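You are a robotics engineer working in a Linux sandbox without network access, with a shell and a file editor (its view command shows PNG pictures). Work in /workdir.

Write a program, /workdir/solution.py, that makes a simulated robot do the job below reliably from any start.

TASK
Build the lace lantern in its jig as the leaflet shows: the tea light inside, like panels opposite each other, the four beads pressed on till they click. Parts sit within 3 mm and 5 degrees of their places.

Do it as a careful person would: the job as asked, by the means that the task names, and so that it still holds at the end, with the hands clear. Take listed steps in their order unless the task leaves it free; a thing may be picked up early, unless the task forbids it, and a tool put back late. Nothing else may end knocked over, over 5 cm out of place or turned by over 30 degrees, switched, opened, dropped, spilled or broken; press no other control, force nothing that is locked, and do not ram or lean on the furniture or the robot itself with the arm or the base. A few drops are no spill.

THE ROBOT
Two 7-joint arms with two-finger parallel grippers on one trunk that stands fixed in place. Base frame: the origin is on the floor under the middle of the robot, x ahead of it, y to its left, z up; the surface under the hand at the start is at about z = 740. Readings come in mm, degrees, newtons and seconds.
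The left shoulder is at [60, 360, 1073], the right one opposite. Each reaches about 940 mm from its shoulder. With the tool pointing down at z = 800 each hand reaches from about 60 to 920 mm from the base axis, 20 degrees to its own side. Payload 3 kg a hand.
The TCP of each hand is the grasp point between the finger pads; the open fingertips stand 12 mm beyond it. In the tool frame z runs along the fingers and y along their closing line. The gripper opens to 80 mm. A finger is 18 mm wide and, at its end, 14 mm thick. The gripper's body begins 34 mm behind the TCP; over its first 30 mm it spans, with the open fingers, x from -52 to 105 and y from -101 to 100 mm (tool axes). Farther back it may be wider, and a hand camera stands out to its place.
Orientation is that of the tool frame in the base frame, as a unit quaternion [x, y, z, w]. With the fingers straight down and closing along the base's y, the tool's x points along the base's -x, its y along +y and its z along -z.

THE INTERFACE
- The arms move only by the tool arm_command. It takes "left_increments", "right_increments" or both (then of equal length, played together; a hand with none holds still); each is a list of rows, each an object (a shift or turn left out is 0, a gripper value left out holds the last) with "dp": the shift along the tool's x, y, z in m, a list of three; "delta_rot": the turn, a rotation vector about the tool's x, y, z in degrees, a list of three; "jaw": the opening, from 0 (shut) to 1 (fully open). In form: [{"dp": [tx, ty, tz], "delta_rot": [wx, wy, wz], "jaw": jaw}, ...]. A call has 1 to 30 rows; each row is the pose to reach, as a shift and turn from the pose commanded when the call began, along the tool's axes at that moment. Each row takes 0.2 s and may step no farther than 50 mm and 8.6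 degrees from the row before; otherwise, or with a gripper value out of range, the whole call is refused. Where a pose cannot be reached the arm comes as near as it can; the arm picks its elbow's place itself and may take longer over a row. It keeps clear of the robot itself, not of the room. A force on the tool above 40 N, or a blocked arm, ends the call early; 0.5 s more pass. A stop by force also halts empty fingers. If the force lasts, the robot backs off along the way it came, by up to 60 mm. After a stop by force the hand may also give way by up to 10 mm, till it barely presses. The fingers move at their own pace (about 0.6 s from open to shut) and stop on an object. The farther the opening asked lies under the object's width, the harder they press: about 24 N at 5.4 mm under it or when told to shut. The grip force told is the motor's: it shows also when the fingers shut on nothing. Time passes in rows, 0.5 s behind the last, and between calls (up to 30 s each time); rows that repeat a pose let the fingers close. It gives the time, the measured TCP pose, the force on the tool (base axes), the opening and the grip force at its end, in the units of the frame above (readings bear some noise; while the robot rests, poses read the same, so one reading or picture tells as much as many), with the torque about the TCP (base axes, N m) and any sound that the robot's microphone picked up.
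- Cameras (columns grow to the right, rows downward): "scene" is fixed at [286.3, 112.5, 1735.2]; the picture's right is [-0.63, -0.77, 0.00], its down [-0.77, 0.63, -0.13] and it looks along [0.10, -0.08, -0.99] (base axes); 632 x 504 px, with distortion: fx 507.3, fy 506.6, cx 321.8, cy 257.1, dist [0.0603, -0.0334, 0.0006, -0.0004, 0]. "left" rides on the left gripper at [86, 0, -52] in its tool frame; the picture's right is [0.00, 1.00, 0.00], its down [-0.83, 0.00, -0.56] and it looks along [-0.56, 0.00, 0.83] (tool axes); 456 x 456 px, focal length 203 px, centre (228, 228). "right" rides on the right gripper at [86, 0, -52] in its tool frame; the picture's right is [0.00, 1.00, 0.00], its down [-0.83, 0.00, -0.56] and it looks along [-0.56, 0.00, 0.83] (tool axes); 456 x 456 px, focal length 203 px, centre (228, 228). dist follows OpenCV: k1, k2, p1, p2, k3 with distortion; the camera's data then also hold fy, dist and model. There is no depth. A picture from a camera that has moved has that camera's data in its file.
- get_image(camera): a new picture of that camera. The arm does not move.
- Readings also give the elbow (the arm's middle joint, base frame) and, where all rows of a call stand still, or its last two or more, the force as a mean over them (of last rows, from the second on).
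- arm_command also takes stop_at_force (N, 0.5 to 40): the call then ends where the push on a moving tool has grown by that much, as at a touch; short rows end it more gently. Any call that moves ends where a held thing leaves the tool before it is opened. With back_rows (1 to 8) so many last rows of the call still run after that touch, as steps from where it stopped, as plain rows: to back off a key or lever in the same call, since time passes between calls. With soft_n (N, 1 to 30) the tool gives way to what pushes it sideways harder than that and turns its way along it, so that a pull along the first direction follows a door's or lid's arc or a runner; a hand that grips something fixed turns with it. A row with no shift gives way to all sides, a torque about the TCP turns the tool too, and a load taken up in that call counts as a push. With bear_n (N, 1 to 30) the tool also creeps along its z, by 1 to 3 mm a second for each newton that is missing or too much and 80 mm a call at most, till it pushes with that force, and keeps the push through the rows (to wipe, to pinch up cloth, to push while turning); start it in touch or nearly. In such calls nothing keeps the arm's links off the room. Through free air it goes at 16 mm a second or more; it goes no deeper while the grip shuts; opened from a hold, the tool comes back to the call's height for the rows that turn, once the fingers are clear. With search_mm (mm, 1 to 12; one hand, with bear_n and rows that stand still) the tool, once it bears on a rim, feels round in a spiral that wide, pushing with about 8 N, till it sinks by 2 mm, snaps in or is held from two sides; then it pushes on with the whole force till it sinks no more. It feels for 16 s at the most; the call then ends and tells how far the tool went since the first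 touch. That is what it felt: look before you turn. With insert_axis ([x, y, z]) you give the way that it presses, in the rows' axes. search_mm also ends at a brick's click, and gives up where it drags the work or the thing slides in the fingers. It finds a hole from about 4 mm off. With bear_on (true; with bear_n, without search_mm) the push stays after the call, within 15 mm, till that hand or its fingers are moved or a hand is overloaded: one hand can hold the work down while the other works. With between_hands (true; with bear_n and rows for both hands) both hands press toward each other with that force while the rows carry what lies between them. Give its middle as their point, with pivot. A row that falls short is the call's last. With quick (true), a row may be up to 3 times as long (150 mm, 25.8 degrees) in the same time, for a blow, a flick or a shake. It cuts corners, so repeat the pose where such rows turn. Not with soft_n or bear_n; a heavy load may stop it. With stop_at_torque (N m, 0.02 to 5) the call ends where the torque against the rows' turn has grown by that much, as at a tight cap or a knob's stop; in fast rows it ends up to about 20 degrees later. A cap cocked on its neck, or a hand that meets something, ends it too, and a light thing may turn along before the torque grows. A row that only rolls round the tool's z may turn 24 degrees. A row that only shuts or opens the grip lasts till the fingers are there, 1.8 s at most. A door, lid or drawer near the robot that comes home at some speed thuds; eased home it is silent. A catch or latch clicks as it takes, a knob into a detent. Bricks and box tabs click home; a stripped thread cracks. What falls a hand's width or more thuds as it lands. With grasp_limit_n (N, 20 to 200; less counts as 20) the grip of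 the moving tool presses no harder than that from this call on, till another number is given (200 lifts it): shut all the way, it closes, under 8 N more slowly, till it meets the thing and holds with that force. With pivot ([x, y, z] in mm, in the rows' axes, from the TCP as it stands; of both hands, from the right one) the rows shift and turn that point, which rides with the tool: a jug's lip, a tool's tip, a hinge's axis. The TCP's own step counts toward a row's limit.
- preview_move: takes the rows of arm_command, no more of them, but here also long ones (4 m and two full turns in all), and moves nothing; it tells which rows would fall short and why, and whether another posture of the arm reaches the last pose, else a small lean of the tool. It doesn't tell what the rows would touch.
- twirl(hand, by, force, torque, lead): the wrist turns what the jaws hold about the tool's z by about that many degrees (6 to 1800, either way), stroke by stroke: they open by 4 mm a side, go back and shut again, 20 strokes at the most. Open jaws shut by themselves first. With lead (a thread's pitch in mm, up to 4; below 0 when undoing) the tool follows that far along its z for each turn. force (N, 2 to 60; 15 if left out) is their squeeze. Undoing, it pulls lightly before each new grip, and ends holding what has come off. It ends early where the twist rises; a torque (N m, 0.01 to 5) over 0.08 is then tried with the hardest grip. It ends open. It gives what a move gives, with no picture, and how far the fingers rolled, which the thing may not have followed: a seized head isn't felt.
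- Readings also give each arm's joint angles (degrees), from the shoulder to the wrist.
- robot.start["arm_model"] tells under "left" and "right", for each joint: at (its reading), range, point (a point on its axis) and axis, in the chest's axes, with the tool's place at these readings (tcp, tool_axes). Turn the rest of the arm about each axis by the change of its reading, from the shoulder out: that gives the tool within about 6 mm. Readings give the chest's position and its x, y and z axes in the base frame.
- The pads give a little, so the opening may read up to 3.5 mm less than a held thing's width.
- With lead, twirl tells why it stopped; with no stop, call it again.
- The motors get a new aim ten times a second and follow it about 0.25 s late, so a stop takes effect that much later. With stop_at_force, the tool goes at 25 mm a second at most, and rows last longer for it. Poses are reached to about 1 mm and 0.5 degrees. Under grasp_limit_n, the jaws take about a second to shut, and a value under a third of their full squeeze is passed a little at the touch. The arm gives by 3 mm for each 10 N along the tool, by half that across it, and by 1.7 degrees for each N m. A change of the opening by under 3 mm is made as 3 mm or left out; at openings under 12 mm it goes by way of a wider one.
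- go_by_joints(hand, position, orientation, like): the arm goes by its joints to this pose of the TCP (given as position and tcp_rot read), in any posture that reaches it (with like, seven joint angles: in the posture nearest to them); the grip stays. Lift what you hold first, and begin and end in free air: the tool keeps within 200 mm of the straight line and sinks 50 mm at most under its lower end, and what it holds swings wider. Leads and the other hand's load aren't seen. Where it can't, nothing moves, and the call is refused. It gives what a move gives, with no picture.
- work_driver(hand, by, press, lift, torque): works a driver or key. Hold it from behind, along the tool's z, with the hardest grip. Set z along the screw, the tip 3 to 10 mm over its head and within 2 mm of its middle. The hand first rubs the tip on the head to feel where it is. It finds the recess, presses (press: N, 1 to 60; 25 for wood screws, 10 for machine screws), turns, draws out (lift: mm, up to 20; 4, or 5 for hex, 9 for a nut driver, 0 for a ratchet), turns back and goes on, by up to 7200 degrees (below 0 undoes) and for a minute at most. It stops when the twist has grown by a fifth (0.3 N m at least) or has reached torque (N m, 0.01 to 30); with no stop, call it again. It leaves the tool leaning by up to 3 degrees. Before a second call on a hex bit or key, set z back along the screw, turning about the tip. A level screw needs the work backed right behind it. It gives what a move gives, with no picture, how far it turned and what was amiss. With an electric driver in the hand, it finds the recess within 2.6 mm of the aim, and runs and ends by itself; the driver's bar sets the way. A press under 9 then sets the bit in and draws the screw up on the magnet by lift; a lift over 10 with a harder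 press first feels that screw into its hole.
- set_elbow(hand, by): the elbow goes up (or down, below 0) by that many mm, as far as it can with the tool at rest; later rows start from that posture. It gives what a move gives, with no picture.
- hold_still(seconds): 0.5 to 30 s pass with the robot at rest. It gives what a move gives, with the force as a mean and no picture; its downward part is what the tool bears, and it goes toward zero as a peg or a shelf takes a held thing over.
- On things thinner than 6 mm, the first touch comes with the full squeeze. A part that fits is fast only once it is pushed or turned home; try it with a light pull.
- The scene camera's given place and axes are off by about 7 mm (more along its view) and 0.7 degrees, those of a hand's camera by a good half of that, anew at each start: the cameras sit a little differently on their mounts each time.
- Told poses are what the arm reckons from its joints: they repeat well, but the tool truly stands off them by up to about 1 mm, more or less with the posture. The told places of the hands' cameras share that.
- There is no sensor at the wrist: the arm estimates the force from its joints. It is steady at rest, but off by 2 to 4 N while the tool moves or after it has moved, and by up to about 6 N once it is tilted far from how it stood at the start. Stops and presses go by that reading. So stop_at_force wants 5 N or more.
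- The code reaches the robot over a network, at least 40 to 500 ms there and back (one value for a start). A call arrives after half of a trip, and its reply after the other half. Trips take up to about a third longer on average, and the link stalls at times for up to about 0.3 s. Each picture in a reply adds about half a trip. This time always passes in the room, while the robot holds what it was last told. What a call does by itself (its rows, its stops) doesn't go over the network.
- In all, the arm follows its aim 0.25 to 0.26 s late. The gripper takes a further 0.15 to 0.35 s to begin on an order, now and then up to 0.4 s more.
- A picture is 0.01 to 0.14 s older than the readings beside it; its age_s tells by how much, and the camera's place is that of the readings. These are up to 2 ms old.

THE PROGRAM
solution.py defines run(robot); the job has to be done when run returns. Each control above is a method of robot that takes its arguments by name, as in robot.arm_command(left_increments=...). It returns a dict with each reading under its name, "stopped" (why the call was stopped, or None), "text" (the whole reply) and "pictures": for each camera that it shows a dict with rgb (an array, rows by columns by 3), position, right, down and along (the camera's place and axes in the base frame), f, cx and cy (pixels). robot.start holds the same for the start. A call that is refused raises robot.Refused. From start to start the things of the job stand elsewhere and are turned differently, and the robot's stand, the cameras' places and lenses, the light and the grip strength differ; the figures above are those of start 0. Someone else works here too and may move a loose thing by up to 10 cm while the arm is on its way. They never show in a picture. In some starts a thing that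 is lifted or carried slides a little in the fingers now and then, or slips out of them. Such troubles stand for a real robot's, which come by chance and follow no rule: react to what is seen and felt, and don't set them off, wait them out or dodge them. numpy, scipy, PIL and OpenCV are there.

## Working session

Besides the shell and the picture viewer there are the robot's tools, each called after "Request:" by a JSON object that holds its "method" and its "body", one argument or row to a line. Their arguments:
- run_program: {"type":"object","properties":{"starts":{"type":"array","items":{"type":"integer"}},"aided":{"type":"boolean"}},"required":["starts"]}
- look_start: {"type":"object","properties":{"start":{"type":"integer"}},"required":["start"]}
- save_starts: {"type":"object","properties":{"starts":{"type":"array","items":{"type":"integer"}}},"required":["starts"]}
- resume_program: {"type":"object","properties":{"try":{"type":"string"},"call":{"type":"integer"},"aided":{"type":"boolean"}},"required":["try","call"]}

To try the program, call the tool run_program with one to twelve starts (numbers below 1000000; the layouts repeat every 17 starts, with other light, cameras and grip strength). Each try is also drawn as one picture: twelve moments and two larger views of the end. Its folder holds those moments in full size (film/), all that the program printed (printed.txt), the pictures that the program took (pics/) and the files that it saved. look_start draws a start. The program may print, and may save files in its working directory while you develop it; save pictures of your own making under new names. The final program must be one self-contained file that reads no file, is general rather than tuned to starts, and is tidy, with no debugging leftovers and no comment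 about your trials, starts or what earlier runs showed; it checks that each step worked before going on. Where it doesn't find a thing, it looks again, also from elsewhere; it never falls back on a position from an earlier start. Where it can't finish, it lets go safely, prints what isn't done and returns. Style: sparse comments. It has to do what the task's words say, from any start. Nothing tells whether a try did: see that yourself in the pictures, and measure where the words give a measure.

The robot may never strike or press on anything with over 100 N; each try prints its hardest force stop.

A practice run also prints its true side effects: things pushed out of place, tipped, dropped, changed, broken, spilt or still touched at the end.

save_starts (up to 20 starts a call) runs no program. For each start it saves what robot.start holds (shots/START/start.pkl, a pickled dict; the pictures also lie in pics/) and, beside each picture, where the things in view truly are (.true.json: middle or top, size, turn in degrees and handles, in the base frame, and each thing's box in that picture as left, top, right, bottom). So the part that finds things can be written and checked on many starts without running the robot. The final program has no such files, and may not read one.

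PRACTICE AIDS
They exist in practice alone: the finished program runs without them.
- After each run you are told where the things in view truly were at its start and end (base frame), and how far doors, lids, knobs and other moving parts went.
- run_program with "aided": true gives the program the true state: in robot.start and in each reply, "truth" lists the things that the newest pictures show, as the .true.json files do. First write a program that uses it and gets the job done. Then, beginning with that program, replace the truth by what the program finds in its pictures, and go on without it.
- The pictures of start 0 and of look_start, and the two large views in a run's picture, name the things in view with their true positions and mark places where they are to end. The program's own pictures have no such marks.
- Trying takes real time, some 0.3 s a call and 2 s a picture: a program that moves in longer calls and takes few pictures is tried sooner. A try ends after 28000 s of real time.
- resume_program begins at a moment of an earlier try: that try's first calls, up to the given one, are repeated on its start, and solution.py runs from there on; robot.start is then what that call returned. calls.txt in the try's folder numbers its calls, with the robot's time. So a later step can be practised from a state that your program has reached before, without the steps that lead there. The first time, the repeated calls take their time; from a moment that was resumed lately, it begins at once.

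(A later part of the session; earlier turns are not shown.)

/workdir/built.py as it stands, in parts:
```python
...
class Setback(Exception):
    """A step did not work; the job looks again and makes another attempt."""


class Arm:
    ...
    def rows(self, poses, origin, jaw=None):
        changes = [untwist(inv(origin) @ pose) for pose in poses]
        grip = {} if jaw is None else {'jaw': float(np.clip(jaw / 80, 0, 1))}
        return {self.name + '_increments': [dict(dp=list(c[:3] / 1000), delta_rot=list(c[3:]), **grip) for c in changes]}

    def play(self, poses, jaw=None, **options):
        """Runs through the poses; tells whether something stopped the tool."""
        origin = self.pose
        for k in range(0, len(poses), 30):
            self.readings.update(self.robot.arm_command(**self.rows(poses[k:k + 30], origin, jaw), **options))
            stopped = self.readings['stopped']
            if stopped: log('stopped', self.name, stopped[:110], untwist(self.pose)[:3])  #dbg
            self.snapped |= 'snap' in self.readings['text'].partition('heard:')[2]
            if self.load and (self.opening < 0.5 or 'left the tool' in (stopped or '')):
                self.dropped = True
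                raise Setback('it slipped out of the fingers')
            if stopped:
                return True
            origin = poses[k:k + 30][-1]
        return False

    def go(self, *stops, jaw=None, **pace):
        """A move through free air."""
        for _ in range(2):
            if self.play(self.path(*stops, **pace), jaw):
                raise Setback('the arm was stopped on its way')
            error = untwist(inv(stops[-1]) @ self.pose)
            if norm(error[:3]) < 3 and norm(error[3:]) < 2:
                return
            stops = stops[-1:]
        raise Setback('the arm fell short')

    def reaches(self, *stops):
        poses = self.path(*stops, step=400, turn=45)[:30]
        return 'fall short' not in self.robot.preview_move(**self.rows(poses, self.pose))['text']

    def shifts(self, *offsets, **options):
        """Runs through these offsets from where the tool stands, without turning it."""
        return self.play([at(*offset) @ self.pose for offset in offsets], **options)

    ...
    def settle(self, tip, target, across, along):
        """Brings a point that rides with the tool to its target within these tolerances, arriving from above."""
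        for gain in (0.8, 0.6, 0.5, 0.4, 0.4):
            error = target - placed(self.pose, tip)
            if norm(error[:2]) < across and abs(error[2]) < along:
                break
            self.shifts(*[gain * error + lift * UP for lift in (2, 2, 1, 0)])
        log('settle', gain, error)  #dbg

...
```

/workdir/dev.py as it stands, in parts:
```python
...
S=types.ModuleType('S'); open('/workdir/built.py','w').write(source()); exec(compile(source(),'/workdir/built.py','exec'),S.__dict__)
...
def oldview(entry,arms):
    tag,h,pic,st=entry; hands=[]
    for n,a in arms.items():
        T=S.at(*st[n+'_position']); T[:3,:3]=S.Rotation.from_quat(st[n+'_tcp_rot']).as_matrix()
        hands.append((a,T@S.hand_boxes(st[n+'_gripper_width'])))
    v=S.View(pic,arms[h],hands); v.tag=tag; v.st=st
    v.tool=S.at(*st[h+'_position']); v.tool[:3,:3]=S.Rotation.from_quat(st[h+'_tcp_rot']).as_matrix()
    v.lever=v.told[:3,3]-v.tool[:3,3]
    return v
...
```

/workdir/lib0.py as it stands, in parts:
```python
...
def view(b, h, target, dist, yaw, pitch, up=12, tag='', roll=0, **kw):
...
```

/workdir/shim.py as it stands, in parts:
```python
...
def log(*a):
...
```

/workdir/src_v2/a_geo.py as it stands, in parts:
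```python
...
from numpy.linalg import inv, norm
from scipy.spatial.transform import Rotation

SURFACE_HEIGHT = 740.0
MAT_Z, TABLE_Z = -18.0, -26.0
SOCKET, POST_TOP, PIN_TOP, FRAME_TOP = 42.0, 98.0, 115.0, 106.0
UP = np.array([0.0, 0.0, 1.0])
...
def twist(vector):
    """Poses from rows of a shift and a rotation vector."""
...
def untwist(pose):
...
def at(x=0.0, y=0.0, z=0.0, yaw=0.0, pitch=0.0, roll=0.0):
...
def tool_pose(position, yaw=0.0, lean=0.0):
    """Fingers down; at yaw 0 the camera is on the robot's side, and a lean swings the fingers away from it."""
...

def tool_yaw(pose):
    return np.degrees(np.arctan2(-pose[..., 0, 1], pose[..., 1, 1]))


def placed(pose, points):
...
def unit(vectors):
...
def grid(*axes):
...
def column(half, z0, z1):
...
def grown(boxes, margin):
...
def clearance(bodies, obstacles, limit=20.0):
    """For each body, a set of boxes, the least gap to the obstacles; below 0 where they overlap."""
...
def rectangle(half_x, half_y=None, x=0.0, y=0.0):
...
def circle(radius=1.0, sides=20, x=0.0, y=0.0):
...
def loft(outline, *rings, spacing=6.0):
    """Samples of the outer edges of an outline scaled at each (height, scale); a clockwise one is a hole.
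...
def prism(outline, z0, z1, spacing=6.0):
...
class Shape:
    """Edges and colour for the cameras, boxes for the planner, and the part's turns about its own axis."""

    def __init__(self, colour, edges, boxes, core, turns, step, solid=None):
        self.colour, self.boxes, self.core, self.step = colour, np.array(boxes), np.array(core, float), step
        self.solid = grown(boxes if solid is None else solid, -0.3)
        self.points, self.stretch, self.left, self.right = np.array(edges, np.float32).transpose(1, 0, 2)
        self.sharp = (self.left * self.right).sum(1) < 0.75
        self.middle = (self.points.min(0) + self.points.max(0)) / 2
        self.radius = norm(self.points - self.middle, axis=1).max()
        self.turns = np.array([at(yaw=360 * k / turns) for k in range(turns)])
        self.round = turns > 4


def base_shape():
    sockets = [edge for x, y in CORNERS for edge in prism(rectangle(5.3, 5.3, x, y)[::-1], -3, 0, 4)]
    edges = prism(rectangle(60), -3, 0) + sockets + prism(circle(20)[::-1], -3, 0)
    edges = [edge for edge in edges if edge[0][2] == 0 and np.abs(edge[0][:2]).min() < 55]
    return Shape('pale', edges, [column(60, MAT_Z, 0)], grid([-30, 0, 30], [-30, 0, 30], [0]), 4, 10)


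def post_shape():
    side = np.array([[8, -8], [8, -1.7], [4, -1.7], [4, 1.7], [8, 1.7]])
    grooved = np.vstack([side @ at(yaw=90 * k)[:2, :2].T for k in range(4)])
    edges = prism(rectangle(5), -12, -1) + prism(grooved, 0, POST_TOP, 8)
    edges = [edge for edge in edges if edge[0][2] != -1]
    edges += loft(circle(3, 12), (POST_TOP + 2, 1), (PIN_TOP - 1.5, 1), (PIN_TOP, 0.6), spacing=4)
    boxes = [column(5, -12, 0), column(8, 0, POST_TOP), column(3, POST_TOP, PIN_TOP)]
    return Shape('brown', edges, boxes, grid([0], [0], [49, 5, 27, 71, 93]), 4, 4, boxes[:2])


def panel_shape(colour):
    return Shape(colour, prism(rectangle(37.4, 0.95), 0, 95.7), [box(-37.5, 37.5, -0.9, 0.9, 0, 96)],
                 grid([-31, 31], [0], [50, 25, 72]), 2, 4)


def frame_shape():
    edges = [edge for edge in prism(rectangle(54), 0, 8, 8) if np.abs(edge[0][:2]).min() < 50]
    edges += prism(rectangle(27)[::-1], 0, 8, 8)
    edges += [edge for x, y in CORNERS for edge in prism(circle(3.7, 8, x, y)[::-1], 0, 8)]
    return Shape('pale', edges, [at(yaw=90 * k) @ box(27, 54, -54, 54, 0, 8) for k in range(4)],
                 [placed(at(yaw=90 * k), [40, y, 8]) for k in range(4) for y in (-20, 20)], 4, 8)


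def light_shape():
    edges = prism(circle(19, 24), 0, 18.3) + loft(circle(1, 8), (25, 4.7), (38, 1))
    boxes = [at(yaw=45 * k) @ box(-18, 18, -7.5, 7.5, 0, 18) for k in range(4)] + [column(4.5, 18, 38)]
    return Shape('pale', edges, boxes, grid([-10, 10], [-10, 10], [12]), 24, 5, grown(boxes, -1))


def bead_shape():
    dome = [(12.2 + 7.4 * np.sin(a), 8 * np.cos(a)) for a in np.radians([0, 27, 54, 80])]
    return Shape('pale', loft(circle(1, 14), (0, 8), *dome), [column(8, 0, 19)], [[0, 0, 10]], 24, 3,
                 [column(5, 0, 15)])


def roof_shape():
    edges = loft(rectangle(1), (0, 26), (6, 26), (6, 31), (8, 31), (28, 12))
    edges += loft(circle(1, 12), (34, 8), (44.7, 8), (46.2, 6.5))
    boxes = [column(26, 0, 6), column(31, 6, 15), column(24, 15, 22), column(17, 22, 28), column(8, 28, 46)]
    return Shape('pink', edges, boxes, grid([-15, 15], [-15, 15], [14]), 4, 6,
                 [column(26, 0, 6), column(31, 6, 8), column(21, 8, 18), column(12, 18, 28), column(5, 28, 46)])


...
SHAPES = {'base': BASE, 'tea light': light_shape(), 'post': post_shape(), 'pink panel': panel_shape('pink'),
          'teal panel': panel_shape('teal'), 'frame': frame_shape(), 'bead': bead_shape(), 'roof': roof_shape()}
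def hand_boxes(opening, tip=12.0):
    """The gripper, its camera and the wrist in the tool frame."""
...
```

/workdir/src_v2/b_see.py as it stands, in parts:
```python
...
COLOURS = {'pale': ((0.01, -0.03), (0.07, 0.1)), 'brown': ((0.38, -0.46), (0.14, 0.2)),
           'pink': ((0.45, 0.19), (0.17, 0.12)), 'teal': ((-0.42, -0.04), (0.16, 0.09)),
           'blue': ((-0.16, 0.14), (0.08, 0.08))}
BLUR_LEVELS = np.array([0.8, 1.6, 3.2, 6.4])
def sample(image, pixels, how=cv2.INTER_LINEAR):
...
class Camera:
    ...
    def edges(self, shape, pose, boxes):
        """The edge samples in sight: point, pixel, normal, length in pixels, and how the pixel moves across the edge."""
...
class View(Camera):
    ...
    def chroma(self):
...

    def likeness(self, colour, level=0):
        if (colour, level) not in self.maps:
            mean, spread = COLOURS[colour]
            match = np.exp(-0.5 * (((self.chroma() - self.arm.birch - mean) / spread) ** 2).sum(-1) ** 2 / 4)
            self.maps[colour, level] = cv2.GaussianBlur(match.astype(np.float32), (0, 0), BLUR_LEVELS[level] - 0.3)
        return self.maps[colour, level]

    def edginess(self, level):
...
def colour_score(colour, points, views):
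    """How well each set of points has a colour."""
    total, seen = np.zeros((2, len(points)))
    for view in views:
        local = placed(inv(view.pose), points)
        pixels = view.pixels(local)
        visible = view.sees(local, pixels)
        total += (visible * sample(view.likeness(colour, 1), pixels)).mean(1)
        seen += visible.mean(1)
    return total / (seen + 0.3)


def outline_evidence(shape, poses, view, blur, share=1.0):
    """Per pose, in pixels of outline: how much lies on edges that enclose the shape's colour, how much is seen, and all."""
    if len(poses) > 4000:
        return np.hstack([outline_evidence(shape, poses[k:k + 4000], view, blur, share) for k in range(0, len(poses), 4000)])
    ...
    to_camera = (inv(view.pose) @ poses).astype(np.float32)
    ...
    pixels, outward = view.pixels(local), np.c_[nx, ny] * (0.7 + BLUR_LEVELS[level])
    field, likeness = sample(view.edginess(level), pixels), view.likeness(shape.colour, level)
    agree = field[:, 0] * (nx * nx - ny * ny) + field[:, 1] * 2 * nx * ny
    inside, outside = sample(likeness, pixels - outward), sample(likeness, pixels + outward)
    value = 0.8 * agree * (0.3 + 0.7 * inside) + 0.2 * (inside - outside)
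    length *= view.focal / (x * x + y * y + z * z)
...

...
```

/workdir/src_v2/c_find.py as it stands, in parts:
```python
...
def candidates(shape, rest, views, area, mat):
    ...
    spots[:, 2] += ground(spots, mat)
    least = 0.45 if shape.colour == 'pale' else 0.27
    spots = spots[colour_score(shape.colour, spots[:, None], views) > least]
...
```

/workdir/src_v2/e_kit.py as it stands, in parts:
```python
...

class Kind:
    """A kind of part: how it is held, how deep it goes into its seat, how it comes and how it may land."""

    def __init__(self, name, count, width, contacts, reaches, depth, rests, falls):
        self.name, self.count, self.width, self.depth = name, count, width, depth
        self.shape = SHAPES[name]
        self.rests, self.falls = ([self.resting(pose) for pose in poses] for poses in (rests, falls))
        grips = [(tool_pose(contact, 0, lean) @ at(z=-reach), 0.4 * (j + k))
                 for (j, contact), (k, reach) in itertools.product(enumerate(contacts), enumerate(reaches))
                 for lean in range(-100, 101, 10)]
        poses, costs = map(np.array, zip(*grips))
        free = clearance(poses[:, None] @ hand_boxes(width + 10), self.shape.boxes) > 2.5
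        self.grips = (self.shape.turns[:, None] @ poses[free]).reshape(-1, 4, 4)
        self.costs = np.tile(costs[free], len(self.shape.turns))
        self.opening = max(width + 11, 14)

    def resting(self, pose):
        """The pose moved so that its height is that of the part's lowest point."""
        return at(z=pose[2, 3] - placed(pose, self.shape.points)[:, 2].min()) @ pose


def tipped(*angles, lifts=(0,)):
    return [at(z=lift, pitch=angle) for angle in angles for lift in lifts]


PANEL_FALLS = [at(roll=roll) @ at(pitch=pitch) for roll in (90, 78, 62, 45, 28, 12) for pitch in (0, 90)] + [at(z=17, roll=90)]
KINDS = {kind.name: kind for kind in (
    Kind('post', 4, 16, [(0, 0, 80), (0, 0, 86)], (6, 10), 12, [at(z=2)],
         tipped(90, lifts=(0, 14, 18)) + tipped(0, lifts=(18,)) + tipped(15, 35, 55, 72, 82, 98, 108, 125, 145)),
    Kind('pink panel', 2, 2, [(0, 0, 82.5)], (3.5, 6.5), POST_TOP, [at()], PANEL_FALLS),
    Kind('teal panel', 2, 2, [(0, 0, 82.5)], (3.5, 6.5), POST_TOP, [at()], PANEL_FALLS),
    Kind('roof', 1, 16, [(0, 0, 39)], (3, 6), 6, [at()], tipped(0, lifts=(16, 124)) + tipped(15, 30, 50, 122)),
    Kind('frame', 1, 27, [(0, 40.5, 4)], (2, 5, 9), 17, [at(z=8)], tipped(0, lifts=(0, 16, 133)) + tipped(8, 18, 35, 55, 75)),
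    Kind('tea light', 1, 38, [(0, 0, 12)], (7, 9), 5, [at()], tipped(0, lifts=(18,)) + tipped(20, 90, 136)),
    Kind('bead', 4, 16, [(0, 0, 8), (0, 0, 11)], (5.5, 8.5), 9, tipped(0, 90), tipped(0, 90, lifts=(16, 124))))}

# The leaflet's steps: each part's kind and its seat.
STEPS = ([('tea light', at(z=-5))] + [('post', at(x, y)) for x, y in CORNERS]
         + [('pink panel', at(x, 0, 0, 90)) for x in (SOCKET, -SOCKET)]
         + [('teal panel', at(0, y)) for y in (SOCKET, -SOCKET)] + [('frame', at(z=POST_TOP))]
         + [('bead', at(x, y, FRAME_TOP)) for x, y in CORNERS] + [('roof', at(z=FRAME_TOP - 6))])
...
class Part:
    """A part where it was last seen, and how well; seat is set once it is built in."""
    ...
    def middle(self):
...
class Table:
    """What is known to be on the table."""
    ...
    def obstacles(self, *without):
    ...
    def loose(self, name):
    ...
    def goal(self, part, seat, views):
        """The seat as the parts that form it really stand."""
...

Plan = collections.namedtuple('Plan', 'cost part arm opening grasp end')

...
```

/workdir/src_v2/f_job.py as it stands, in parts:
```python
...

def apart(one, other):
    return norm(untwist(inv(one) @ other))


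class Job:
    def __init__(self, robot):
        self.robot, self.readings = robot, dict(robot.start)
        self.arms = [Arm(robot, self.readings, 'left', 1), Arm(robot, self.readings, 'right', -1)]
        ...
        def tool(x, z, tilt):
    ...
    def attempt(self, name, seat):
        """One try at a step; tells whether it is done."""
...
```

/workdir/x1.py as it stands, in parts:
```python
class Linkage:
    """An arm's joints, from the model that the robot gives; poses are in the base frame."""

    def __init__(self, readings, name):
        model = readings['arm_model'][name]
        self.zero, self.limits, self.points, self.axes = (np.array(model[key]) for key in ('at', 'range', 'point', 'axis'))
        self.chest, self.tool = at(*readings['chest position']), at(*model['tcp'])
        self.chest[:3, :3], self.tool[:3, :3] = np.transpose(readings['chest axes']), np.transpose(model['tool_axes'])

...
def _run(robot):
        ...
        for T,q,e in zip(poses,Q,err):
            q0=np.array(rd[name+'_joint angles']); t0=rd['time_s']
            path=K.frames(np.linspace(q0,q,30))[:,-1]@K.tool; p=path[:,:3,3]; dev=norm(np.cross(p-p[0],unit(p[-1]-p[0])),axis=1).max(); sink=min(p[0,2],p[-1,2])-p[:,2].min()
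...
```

```bash
cd /workdir; export OMP_NUM_THREADS=1 OPENBLAS_NUM_THREADS=1
cat > src/d_arm.py <<'E'


# The arms

class Setback(Exception):
    """A step did not work; the job looks again and makes another attempt."""


class Linkage:
    """An arm's joints, from the model that the robot gives; poses are in the base frame."""

    def __init__(self, readings, name):
        model = readings['arm_model'][name]
        self.zero, self.limits, self.points, self.axes = (np.array(model[key]) for key in ('at', 'range', 'point', 'axis'))
        self.chest, self.tool = at(*readings['chest position']), at(*model['tcp'])
        self.chest[:3, :3], self.tool[:3, :3] = np.transpose(readings['chest axes']), np.transpose(model['tool_axes'])
        along, across = unit(self.points[4] - self.points[3]), self.axes[3]
        elbow = at(*self.points[3])
        elbow[:3, :3] = np.c_[np.cross(across, along), across, along]
        self.forearm = elbow @ column(75, -60, norm(self.points[4] - self.points[3]) + 40)
        self.seeds = grid(range(-20, 81, 20), (-25, 5, 35), [0], (90, 120, 150), (-70, 0, 70), (25, 60, 95), range(-195, 106, 50))
        self.seeded = KDTree(self.features(self.frames(self.seeds)[:, -1] @ self.tool))

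    @staticmethod
    def features(poses):
        return (poses[:, :3] * [150, 150, 300, 1]).reshape(-1, 12)

    def frames(self, joints):
        """For rows of joint angles, how each link has moved."""
        turns = (joints - self.zero)[..., None] * self.axes
        steps = twist(np.concatenate([0 * turns, turns], -1))
        steps[..., :3, 3] = self.points - (steps[..., :3, :3] @ self.points[..., None])[..., 0]
        return np.stack(list(itertools.accumulate([self.chest, *steps.swapaxes(0, 1)], np.matmul))[1:], 1)

    def solve(self, poses):
        """Joint angles for each pose, with the elbow up and not swung out; NaN where there are none."""
        joints = self.seeds[self.seeded.query(self.features(poses))[1]]
        upright = np.array([0, 0, 1, 0, 0.03, 0, 0])
        for damping in np.geomspace(10, 0.02, 10):
            frames = self.frames(joints)
            tools, turned = frames[:, -1] @ self.tool, frames[..., :3, :3]
            axes = (turned @ self.axes[..., None])[..., 0]
            levers = tools[:, None, :3, 3] - (turned @ self.points[..., None])[..., 0] - frames[..., :3, 3]
            slopes = np.concatenate([np.radians(np.cross(axes, levers)), 4 * axes], -1)
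            turn = Rotation.from_matrix(poses[:, :3, :3] @ tools[:, :3, :3].swapaxes(1, 2))
            error = np.c_[(poses - tools)[:, :3, 3], 4 * turn.as_rotvec(degrees=True)]
            step = np.linalg.solve(slopes @ slopes.swapaxes(1, 2) + damping * np.diag(upright + 0.2),
                                   slopes @ error[..., None] - (damping * upright * joints)[..., None])
            joints = np.clip(joints + np.clip(step[..., 0], -25, 25), *(self.limits + [6, -6]).T)
        return np.where(norm(error, axis=1, keepdims=True) < 2, joints, np.nan)


class Arm:
    def __init__(self, robot, readings, name, side):
        self.robot, self.readings, self.name, self.side = robot, readings, name, side
        self.linkage = Linkage(readings, name)
        self.kit = at(550, 0, SURFACE_HEIGHT - TABLE_Z)
        self.mount, self.offset, self.birch = np.eye(4), np.zeros(3), np.array([0.03, -0.09])
        self.load = self.grip = self.origin = None
        self.snapped = self.dropped = False
        self.mishaps = []

    @property
    def told(self):
        pose = at(*self.readings[self.name + '_position'])
        pose[:3, :3] = Rotation.from_quat(self.readings[self.name + '_tcp_rot']).as_matrix()
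        return pose

    @property
    def pose(self):
        return inv(self.kit) @ self.told

    @property
    def opening(self):
        return self.readings[self.name + '_gripper_width']

    @property
    def joints(self):
        return np.array(self.readings[self.name + '_joint angles'])

    def postures(self, poses):
        return self.linkage.solve(self.kit @ poses) if len(poses) else np.zeros((0, 7))

    def bodies(self, joints, opening=80):
        """The forearm, the hand and its load, with room for it to slide down, at rows of joint angles."""
        frames, hand = inv(self.kit) @ self.linkage.frames(joints), hand_boxes(opening)
        if self.load:
            load = grown(self.grip @ self.load.shape.boxes, 5)
            hand = np.r_[hand, load, at(*-20 * self.pose[2, :3]) @ load]
        return np.concatenate([frames[:, 3:4] @ self.linkage.forearm, frames[:, 6:] @ self.linkage.tool @ hand], 1)

    def strain(self, poses):
        """How awkward each pose is for the arm; infinite where it is out of reach."""
        joints = self.postures(poses)
        share = np.abs(joints - self.linkage.limits.mean(1)) / np.ptp(self.linkage.limits, axis=1) * 2
        costs = 2 * (share ** 10).sum(1) + share[:, 6] + np.abs(joints[:, 0]) / 40 + np.abs(joints[:, 2]) / 15
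        costs += np.maximum(20 - joints[:, 5], 0) / 20
        for mishap in self.mishaps:
            costs += 3 * (norm(Linkage.features(poses - mishap), axis=1) < 70)
        return np.nan_to_num(costs, nan=np.inf)

    def path(self, *stops, step=45.0, turn=5.8):
        """Poses that ease along straight lines through the stops."""
        poses, start = [], self.pose
        for end in stops:
            change = untwist(inv(start) @ end)
            count = int(np.ceil(1.25 * max(norm(change[:3]) / step, norm(change[3:]) / turn, 0.1)))
            shares = np.arange(1, count + 1) / count
            poses += list(start @ twist(np.outer(shares - 0.04 * np.sin(2 * np.pi * shares), change))) + [end]
            start = end
        return poses

    def rows(self, poses, origin, jaw=None):
        changes = [untwist(inv(origin) @ pose) for pose in poses]
        grip = {} if jaw is None else {'jaw': float(np.clip(jaw / 80, 0, 1))}
        return {self.name + '_increments': [dict(dp=list(c[:3] / 1000), delta_rot=list(c[3:]), **grip) for c in changes]}

    def command(self, control, **arguments):
        """Calls one of the robot's controls; tells whether something stopped it."""
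        try:
            self.readings.update(control(**arguments))
        except self.robot.Refused as refusal:
            raise Setback(f'a move was refused: {refusal}')
        stopped = self.readings['stopped']
        if stopped and 'as was asked' not in stopped: log('STOPPED', self.name, stopped[:110], untwist(self.pose)[:3])  #dbg
        self.snapped |= 'snap' in self.readings['text'].partition('heard:')[2]
        if self.load and (self.opening < 0.5 or 'left the tool' in (stopped or '')):
            self.dropped = True
            raise Setback('it slipped out of the fingers')
        return bool(stopped)

    def play(self, poses, jaw=None, **options):
        """Runs through the poses; tells whether something stopped the tool."""
        origin = self.pose
        for k in range(0, len(poses), 30):
            if self.command(self.robot.arm_command, **self.rows(poses[k:k + 30], origin, jaw), **options):
                return True
            origin = poses[k:k + 30][-1]
        return False

    def go(self, *stops, **pace):
        """A straight move through free air."""
        for _ in range(2):
            if self.play(self.path(*stops, **pace)):
                raise Setback('the arm was stopped on its way')
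            if apart(stops[-1], self.pose) < 3:
                return
            stops = stops[-1:]
        raise Setback('the arm fell short')

    def swing(self, pose, joints):
        told = self.kit @ pose
        if self.command(self.robot.go_by_joints, hand=self.name, position=list(told[:3, 3]), like=list(joints),
                        orientation=list(Rotation.from_matrix(told[:3, :3]).as_quat())):
            raise Setback('the arm was stopped on its way')

    def reaches(self, pose):
        return 'fall short' not in self.robot.preview_move(**self.rows([pose], self.pose))['text']

    def shifts(self, *offsets, **options):
        """Runs through these offsets from where the tool stands, without turning it."""
        return self.play([at(*offset) @ self.pose for offset in offsets], **options)

    def lift(self, height, step=15):
        self.go(at(z=height) @ self.pose, step=step)

    def lower(self, depth, force, step=1.5):
        return self.shifts(*np.linspace(0, -depth, int(depth / step) + 2)[1:, None] * UP, stop_at_force=force)

    def feel_in(self):
        """Feels round for a hole under the held part."""
        self.play([self.pose] * 3, bear_n=6, search_mm=3, insert_axis=list(-self.pose[2, :3]))

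    def settle(self, tip, target, across, along):
        """Brings a point that rides with the tool to its target within these tolerances, arriving from above."""
        for gain in (0.8, 0.6, 0.5, 0.4, 0.4):
            error = target - placed(self.pose, tip)
            if norm(error[:2]) < across and abs(error[2]) < along:
                break
            self.shifts(*[gain * error + lift * UP for lift in (2, 2, 1, 0)])

    def set_jaw(self, opening):
        self.load, self.dropped = None, False
        self.play([self.pose], opening)
E
python3 - <<'E'
p='src/a_geo.py'; s=open(p).read()
def rep(a,b,n=1):
    global s
    assert s.count(a)>=1,a
    s=s.replace(a,b)
rep("from scipy.spatial.transform","from scipy.spatial import KDTree\nfrom scipy.spatial.transform")
rep('''def tool_yaw(pose):
    return np.degrees(np.arctan2(-pose[..., 0, 1], pose[..., 1, 1]))
''','''def apart(one, other):
    return norm(untwist(inv(one) @ other))


def raised(pose, heights):
    return twist(np.outer(heights, [0, 0, 1, 0, 0, 0])) @ pose
''')
rep('''    """Edges and colour for the cameras, boxes for the planner, and the part's turns about its own axis."""

    def __init__(self, colour, edges, boxes, core, turns, step, solid=None):
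        self.colour, self.boxes, self.core, self.step = colour, np.array(boxes), np.array(core, float), step
        self.solid = grown(boxes if solid is None else solid, -0.3)
        self.points, self.stretch, self.left, self.right = np.array(edges, np.float32).transpose(1, 0, 2)
''','''    """Edges by colour for the cameras, boxes for the planner, and the part's turns about its own axis."""

    def __init__(self, edges, boxes, core, turns, step, solid=None):
        self.colours, self.boxes, self.core, self.step = tuple(edges), np.array(boxes), np.array(core, float), step
        self.solid = grown(boxes if solid is None else solid, -0.3)
        self.tints = np.repeat(range(len(edges)), [len(group) for group in edges.values()])
        self.points, self.stretch, self.left, self.right = np.array(sum(edges.values(), []), np.float32).transpose(1, 0, 2)
''')
rep("Shape('pale', edges, [column(60","Shape({'pale': edges}, [column(60")
rep("Shape('brown', edges,","Shape({'brown': edges},")
rep("Shape(colour, prism(rectangle(37.4, 0.95), 0, 95.7),","Shape({colour: prism(rectangle(37.4, 0.95), 0, 95.7)},")
rep("Shape('pale', edges, [at(yaw","Shape({'pale': edges}, [at(yaw")
rep("""    edges = prism(circle(19, 24), 0, 18.3) + loft(circle(1, 8), (25, 4.7), (38, 1))
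""","""    edges = {'pale': prism(circle(19, 24), 0, 18.3), 'amber': loft(circle(1, 12), (19, 2.7), (24.5, 4.7), (38, 0.8), spacing=3)}
""")
rep("Shape('pale', edges, boxes, grid([-10","Shape(edges, boxes, grid([-10")
rep("Shape('pale', loft(circle(1, 14), (0, 8), *dome), [column(8, 0, 19)], [[0, 0, 10]], 24, 3,\n                 [column(5, 0, 15)])","Shape({'pale': loft(circle(1, 14), (0, 8), *dome)}, [column(8, 0, 19)], [[0, 0, 10]], 24, 3, [column(5, 0, 15)])")
rep("""    edges = loft(rectangle(1), (0, 26), (6, 26), (6, 31), (8, 31), (28, 12))
    edges += loft(circle(1, 12), (34, 8), (44.7, 8), (46.2, 6.5))
""","""    edges = {'pink': loft(rectangle(1), (0, 26), (6, 26), (6, 31), (8, 31), (28, 12)),
             'brown': loft(circle(1, 12), (34, 8), (44.7, 8), (46.2, 6.5))}
""")
rep("Shape('pink', edges,","Shape(edges,")
open(p,'w').write(s)

p='src/b_see.py'; s=open(p).read()
rep("'blue': ((-0.16, 0.14), (0.08, 0.08))}","'amber': ((0.3, -0.8), (0.15, 0.35)), 'blue': ((-0.16, 0.14), (0.08, 0.08))}")
rep('''    def likeness(self, colour, level=0):
        if (colour, level) not in self.maps:
            mean, spread = COLOURS[colour]
            match = np.exp(-0.5 * (((self.chroma() - self.arm.birch - mean) / spread) ** 2).sum(-1) ** 2 / 4)
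            self.maps[colour, level] = cv2.GaussianBlur(match.astype(np.float32), (0, 0), BLUR_LEVELS[level] - 0.3)
        return self.maps[colour, level]
''','''    def likeness(self, colours, level):
        """One layer for each of the colours."""
        if (colours, level) not in self.maps:
            means, spreads = np.array([COLOURS[colour] for colour in colours]).swapaxes(0, 1)
            distance = (((self.chroma()[:, :, None] - self.arm.birch - means) / spreads) ** 2).sum(-1)
            match = cv2.GaussianBlur(np.exp(-distance ** 2 / 8).astype(np.float32), (0, 0), BLUR_LEVELS[level] - 0.3)
            self.maps[colours, level] = np.atleast_3d(match)
        return self.maps[colours, level]
''')
rep("sample(view.likeness(colour, 1), pixels))","sample(view.likeness((colour,), 1), pixels)[..., 0])")
rep("view.likeness(shape.colour, level)","view.likeness(shape.colours, level)")
rep("    inside, outside = sample(likeness, pixels - outward), sample(likeness, pixels + outward)\n","    tint = np.arange(len(edge)), shape.tints[some][edge]\n    inside, outside = sample(likeness, pixels - outward)[tint], sample(likeness, pixels + outward)[tint]\n")
open(p,'w').write(s)
p='src/c_find.py'; s=open(p).read()
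rep("shape.colour,","shape.colours[0],"); rep("shape.colour ==","shape.colours[0] ==")
open(p,'w').write(s)

p='src/e_kit.py'; s=open(p).read()
a=s.index("class Kind:"); b=s.index("# The leaflet's steps")
s=s[:a]+'''class Kind:
    """A kind of part: how it is held, how deep it goes into its seat, how it comes and how it may land.

    Contacts are where the pads take it, and holds are where on the pads, as the tool's x and z; the best come first.
    """

    def __init__(self, name, count, width, depth, contacts, holds, rests, falls, spares):
        self.name, self.count, self.width, self.depth = name, count, width, depth
        self.shape, self.opening = SHAPES[name], max(width + 11, 14)
        self.rests, self.falls, self.spares = ([self.resting(pose) for pose in poses] for poses in (rests, falls, spares))
        grips = [(tool_pose(contact, 0, lean) @ at(-x, 0, -z), 0.4 * (j + k))
                 for (j, contact), (k, (x, z)) in itertools.product(enumerate(contacts), enumerate(holds))
                 for lean in range(-100, 101, 10)]
        poses, costs = map(np.array, zip(*grips))
        free = clearance(poses[:, None] @ hand_boxes(width + 10), self.shape.boxes) > 2.5
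        self.grips, self.costs = self.shape.turns[:, None] @ poses[free], costs[free]

    def resting(self, pose):
        """The pose moved so that its height is that of the part's lowest point."""
        return at(z=pose[2, 3] - placed(pose, self.shape.points)[:, 2].min()) @ pose


def tipped(*angles, lifts=(0,)):
    return [at(z=lift, pitch=angle) for angle in angles for lift in lifts]


CORNER_HOLDS = [(-4.5, 8.5), (4.5, 8.5)]
PANEL = dict(count=2, width=2, depth=POST_TOP, contacts=[(0, 0, 82.5)], holds=[(0, 3.5), (0, 6.5)], rests=tipped(0), spares=[],
             falls=[at(roll=roll) @ at(pitch=pitch) for roll in (90, 78, 62, 45, 28, 12) for pitch in (0, 90)] + [at(z=17, roll=90)])
KINDS = {kind.name: kind for kind in (
    Kind('post', count=4, width=16, depth=12, contacts=[(0, 0, 80), (0, 0, 88), (0, 0, 60)], holds=[(0, 6), (0, 10)] + CORNER_HOLDS,
         rests=[at(z=2)], spares=tipped(90),
         falls=tipped(90, lifts=(0, 14, 18)) + tipped(0, lifts=(18,)) + tipped(15, 35, 55, 72, 82, 98, 108, 125, 145)),
    Kind('pink panel', **PANEL),
    Kind('teal panel', **PANEL),
    Kind('roof', count=1, width=16, depth=6, contacts=[(0, 0, 39)], holds=[(0, 3), (0, 6)] + CORNER_HOLDS,
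         rests=tipped(0), spares=tipped(0), falls=tipped(0, lifts=(16, 124)) + tipped(15, 30, 50, 122)),
    Kind('frame', count=1, width=27, depth=17, contacts=[(0, 40.5, 4)], holds=[(0, 2), (0, 5), (0, 9)],
         rests=[at(z=8)], spares=tipped(0), falls=tipped(0, lifts=(0, 16, 133)) + tipped(8, 18, 35, 55, 75)),
    Kind('tea light', count=1, width=38, depth=5, contacts=[(0, 0, 12)], holds=[(0, 7), (0, 9)],
         rests=tipped(0), spares=tipped(0), falls=tipped(0, lifts=(18,)) + tipped(20, 90, 136)),
    Kind('bead', count=4, width=16, depth=9, contacts=[(0, 0, 8), (0, 0, 11)], holds=[(0, 5.5), (0, 8.5)] + CORNER_HOLDS,
         rests=tipped(0, 90), spares=tipped(0, 90), falls=tipped(0, 90, lifts=(16, 124))))}

'''+s[b:]
a=s.index("Plan = collections")
s=s[:a]+'''Plan = collections.namedtuple('Plan', 'cost part arm opening grasp goal')


def cramp(tools, opening, obstacles):
    """A cost for the hand's lean and for how little room it has to come straight down; infinite where it has none."""
    hand = hand_boxes(opening, 9.0)
    lean = np.degrees(np.arccos(np.clip(-tools[:, 2, 2], -1, 1)))
    gaps = np.where((np.abs(tools[:, 2, 1]) < 0.4) & (lean < 95), 12.0, 0.0)
    for height in (0, 8, 22, 45, 80, 115):
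        free = gaps > 3.5
        gap = clearance((at(z=height) @ tools[free])[:, None] @ hand, obstacles, 12.0 if height else 4.0)
        gaps[free] = np.minimum(gaps[free], gap if height else 12 * (gap > 3.5))
    return np.where(gaps > 3.5, (lean / 25) ** 2 + (12 - gaps) / 4, np.inf)


def easiest(arm, tools, costs):
    """For each grip, the least cost over the part's turns, and the turn that has it."""
    costs = costs.reshape(tools.shape[:2]).copy()
    usable = np.isfinite(costs)
    costs[usable] += arm.strain(tools[usable])
    return costs.min(0), costs.argmin(0)


def best_plan(arms, part, pose, seat, obstacles):
    """The easiest way to take a part from a pose to a seat; its cost is infinite if there is none."""
    kind = KINDS[part.name]
    grasps, ends = pose @ kind.grips, seat @ kind.grips
    wide, narrow = (cramp(grasps.reshape(-1, 4, 4), kind.opening + more, obstacles).reshape(grasps.shape[:2]) for more in (7, 0))
    possible = np.isfinite(narrow).any(0)
    setting = np.full(narrow.shape, np.inf)
    setting[:, possible] = cramp(ends[:, possible].reshape(-1, 4, 4), kind.opening, obstacles).reshape(len(ends), -1)
    options = []
    for arm in arms:
        (first, takes), (last, puts) = easiest(arm, grasps, np.minimum(wide, narrow + 1)), easiest(arm, ends, setting)
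        costs = kind.costs + first + last
        k = np.argmin(costs)
        opening = kind.opening + 7 * (wide < narrow + 1)[takes[k], k]
        options.append(Plan(costs[k], part, arm, opening, grasps[takes[k], k], ends[puts[k], k] @ inv(kind.grips[takes[k], k])))
    return min(options, key=lambda plan: plan.cost)
'''
open(p,'w').write(s)
E
cat > t13.py <<'E'
from dev import *
from numpy.linalg import inv,norm
for n in map(int,sys.argv[1:]):
    ps,fx,mat,B,parts=pickle.load(open(f'v/tab{n}.pkl','rb'))
    T=S.Table(); T.parts=[S.Part(*p) for p in ps]; T.parts[0].seat=np.eye(4); T.fixtures=fx; T.mat=mat
    rd=pickle.load(open(f'shots/{n}/start.pkl','rb'))
    A2=[S.Arm(None,rd,'left',1),S.Arm(None,rd,'right',-1)]
    for a in A2: a.kit=S.at(*B)
    out=[]; t=time.time()
    for name,seat in S.STEPS:
        pl=min([S.best_plan(A2,p,p.pose,seat,T.obstacles(p)) for p in T.loose(name)],key=lambda p:p.cost)
        end=pl.goal@inv(pl.part.pose)@pl.grasp
        out.append(f'{name[:4]} {pl.arm.name[0]} {pl.cost:.1f}'+(f' {np.degrees(np.arccos(-pl.grasp[2,2])):.0f}/{np.degrees(np.arccos(np.clip(-end[2,2],-1,1))):.0f} {pl.part.middle.round()}' if pl.cost>6 else ''))
        pl.part.pose=pl.part.seat=seat
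    print(n,*out,round(time.time()-t),sep='|',flush=True)
E
(python3 t13.py 1 2 3 4 5 6 > o1.txt 2>&1 &); python3 t13.py 7 8 9 10 11 12 > o2.txt 2>&1; sleep 15; cat o1.txt o2.txt
```

```text
1|tea  r 2.5|post l 1.8|post l 1.9|post l 1.7|post l 1.9|pink r 1.6|pink r 1.8|teal r 2.2|teal r 2.3|fram l 2.5|bead r 1.9|bead r 3.3|bead r 4.6|bead l inf 100/100 [103.  52.  -8.]|roof r 2.1|27
2|tea  l 1.9|post l 1.5|post l 1.5|post l 1.4|post l 1.5|pink r 1.6|pink r 1.7|teal r 2.2|teal r 2.1|fram l 1.6|bead l 2.5|bead r 2.7|bead l 5.6|bead l inf 100/100 [ 85. -24.  -8.]|roof r 2.1|33
3|tea  l 4.2|post l 1.6|post l 1.6|post l 1.4|post l 1.6|pink r 1.7|pink r 1.8|teal r 2.3|teal r 2.2|fram l 2.0|bead l 2.8|bead l 3.0|bead r 4.3|bead l 4.8|roof r 1.8|30
4|tea  r 2.9|post l 1.6|post l 1.7|post l 1.5|post l 1.7|pink r 1.8|pink r 2.0|teal r 2.4|teal r 2.4|fram l 2.4|bead l 2.9|bead r 5.5|bead r 6.2 20/20 [ 91. -66.  -8.]|bead l inf 100/100 [  -4. -128.   -8.]|roof r 2.0|28
5|tea  r 3.2|post r 2.0|post r 2.2|post l 2.0|post l 2.1|pink r 1.5|pink r 2.1|teal r 2.2|teal r 3.1|fram r 2.8|bead r 1.8|bead l 2.9|bead l 3.2|bead l inf 100/100 [-11. -85.  -8.]|roof r 2.2|31
6|tea  l 2.4|post l 1.5|post l 1.6|post l 1.4|post l 1.6|pink r 1.7|pink r 1.8|teal r 2.3|teal r 2.2|fram l 1.8|bead r 1.9|bead r 5.0|bead r 6.6 20/20 [-12. -89.  -8.]|bead l inf 170/100 [164.  57. -18.]|roof r 2.3|20
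7|tea  r 2.8|post l 1.9|post l 2.1|post l 1.8|post l 2.0|pink r 1.7|pink r 2.1|teal r 2.4|teal r 3.0|fram r 2.9|bead r 1.8|bead r 3.2|bead l 3.3|bead l 3.6|roof r 2.3|37
8|tea  r 3.1|post l 1.8|post l 2.0|post l 1.7|post l 1.9|pink r 1.9|pink r 2.2|teal r 2.6|teal r 2.9|fram l 2.8|bead r 3.1|bead r 3.2|bead l 5.7|bead r 6.3 20/20 [-75. -94.  -8.]|roof r 2.4|32
9|tea  r 3.2|post l 1.9|post l 2.1|post l 1.8|post l 2.0|pink r 1.7|pink r 2.1|teal r 2.4|teal r 3.0|fram r 2.9|bead r 2.9|bead r 3.3|bead r 3.3|bead l 3.5|roof r 3.1|34
10|tea  r 2.8|post l 1.9|post l 2.1|post l 1.9|post l 2.0|pink r 1.7|pink r 2.1|teal r 2.4|teal r 2.9|fram l 2.7|bead r 2.0|bead l 2.4|bead l 2.9|bead l 18.8 0/90 [ 125. -174.  -18.]|roof r 2.8|25
11|tea  r 2.1|post l 1.7|post l 1.8|post l 1.6|post l 1.7|pink r 1.5|pink r 1.7|teal r 2.1|teal r 2.0|fram l 2.1|bead r 1.9|bead r 2.7|bead l 2.7|bead l 4.5|roof r 1.7|32
12|tea  l 2.8|post l 1.5|post l 1.6|post l 1.3|post l 1.5|pink r 1.9|pink r 2.2|teal r 2.6|teal r 2.6|fram l 2.2|bead r 1.9|bead r 3.0|bead l 4.3|bead l 5.0|roof r 2.5|30
```

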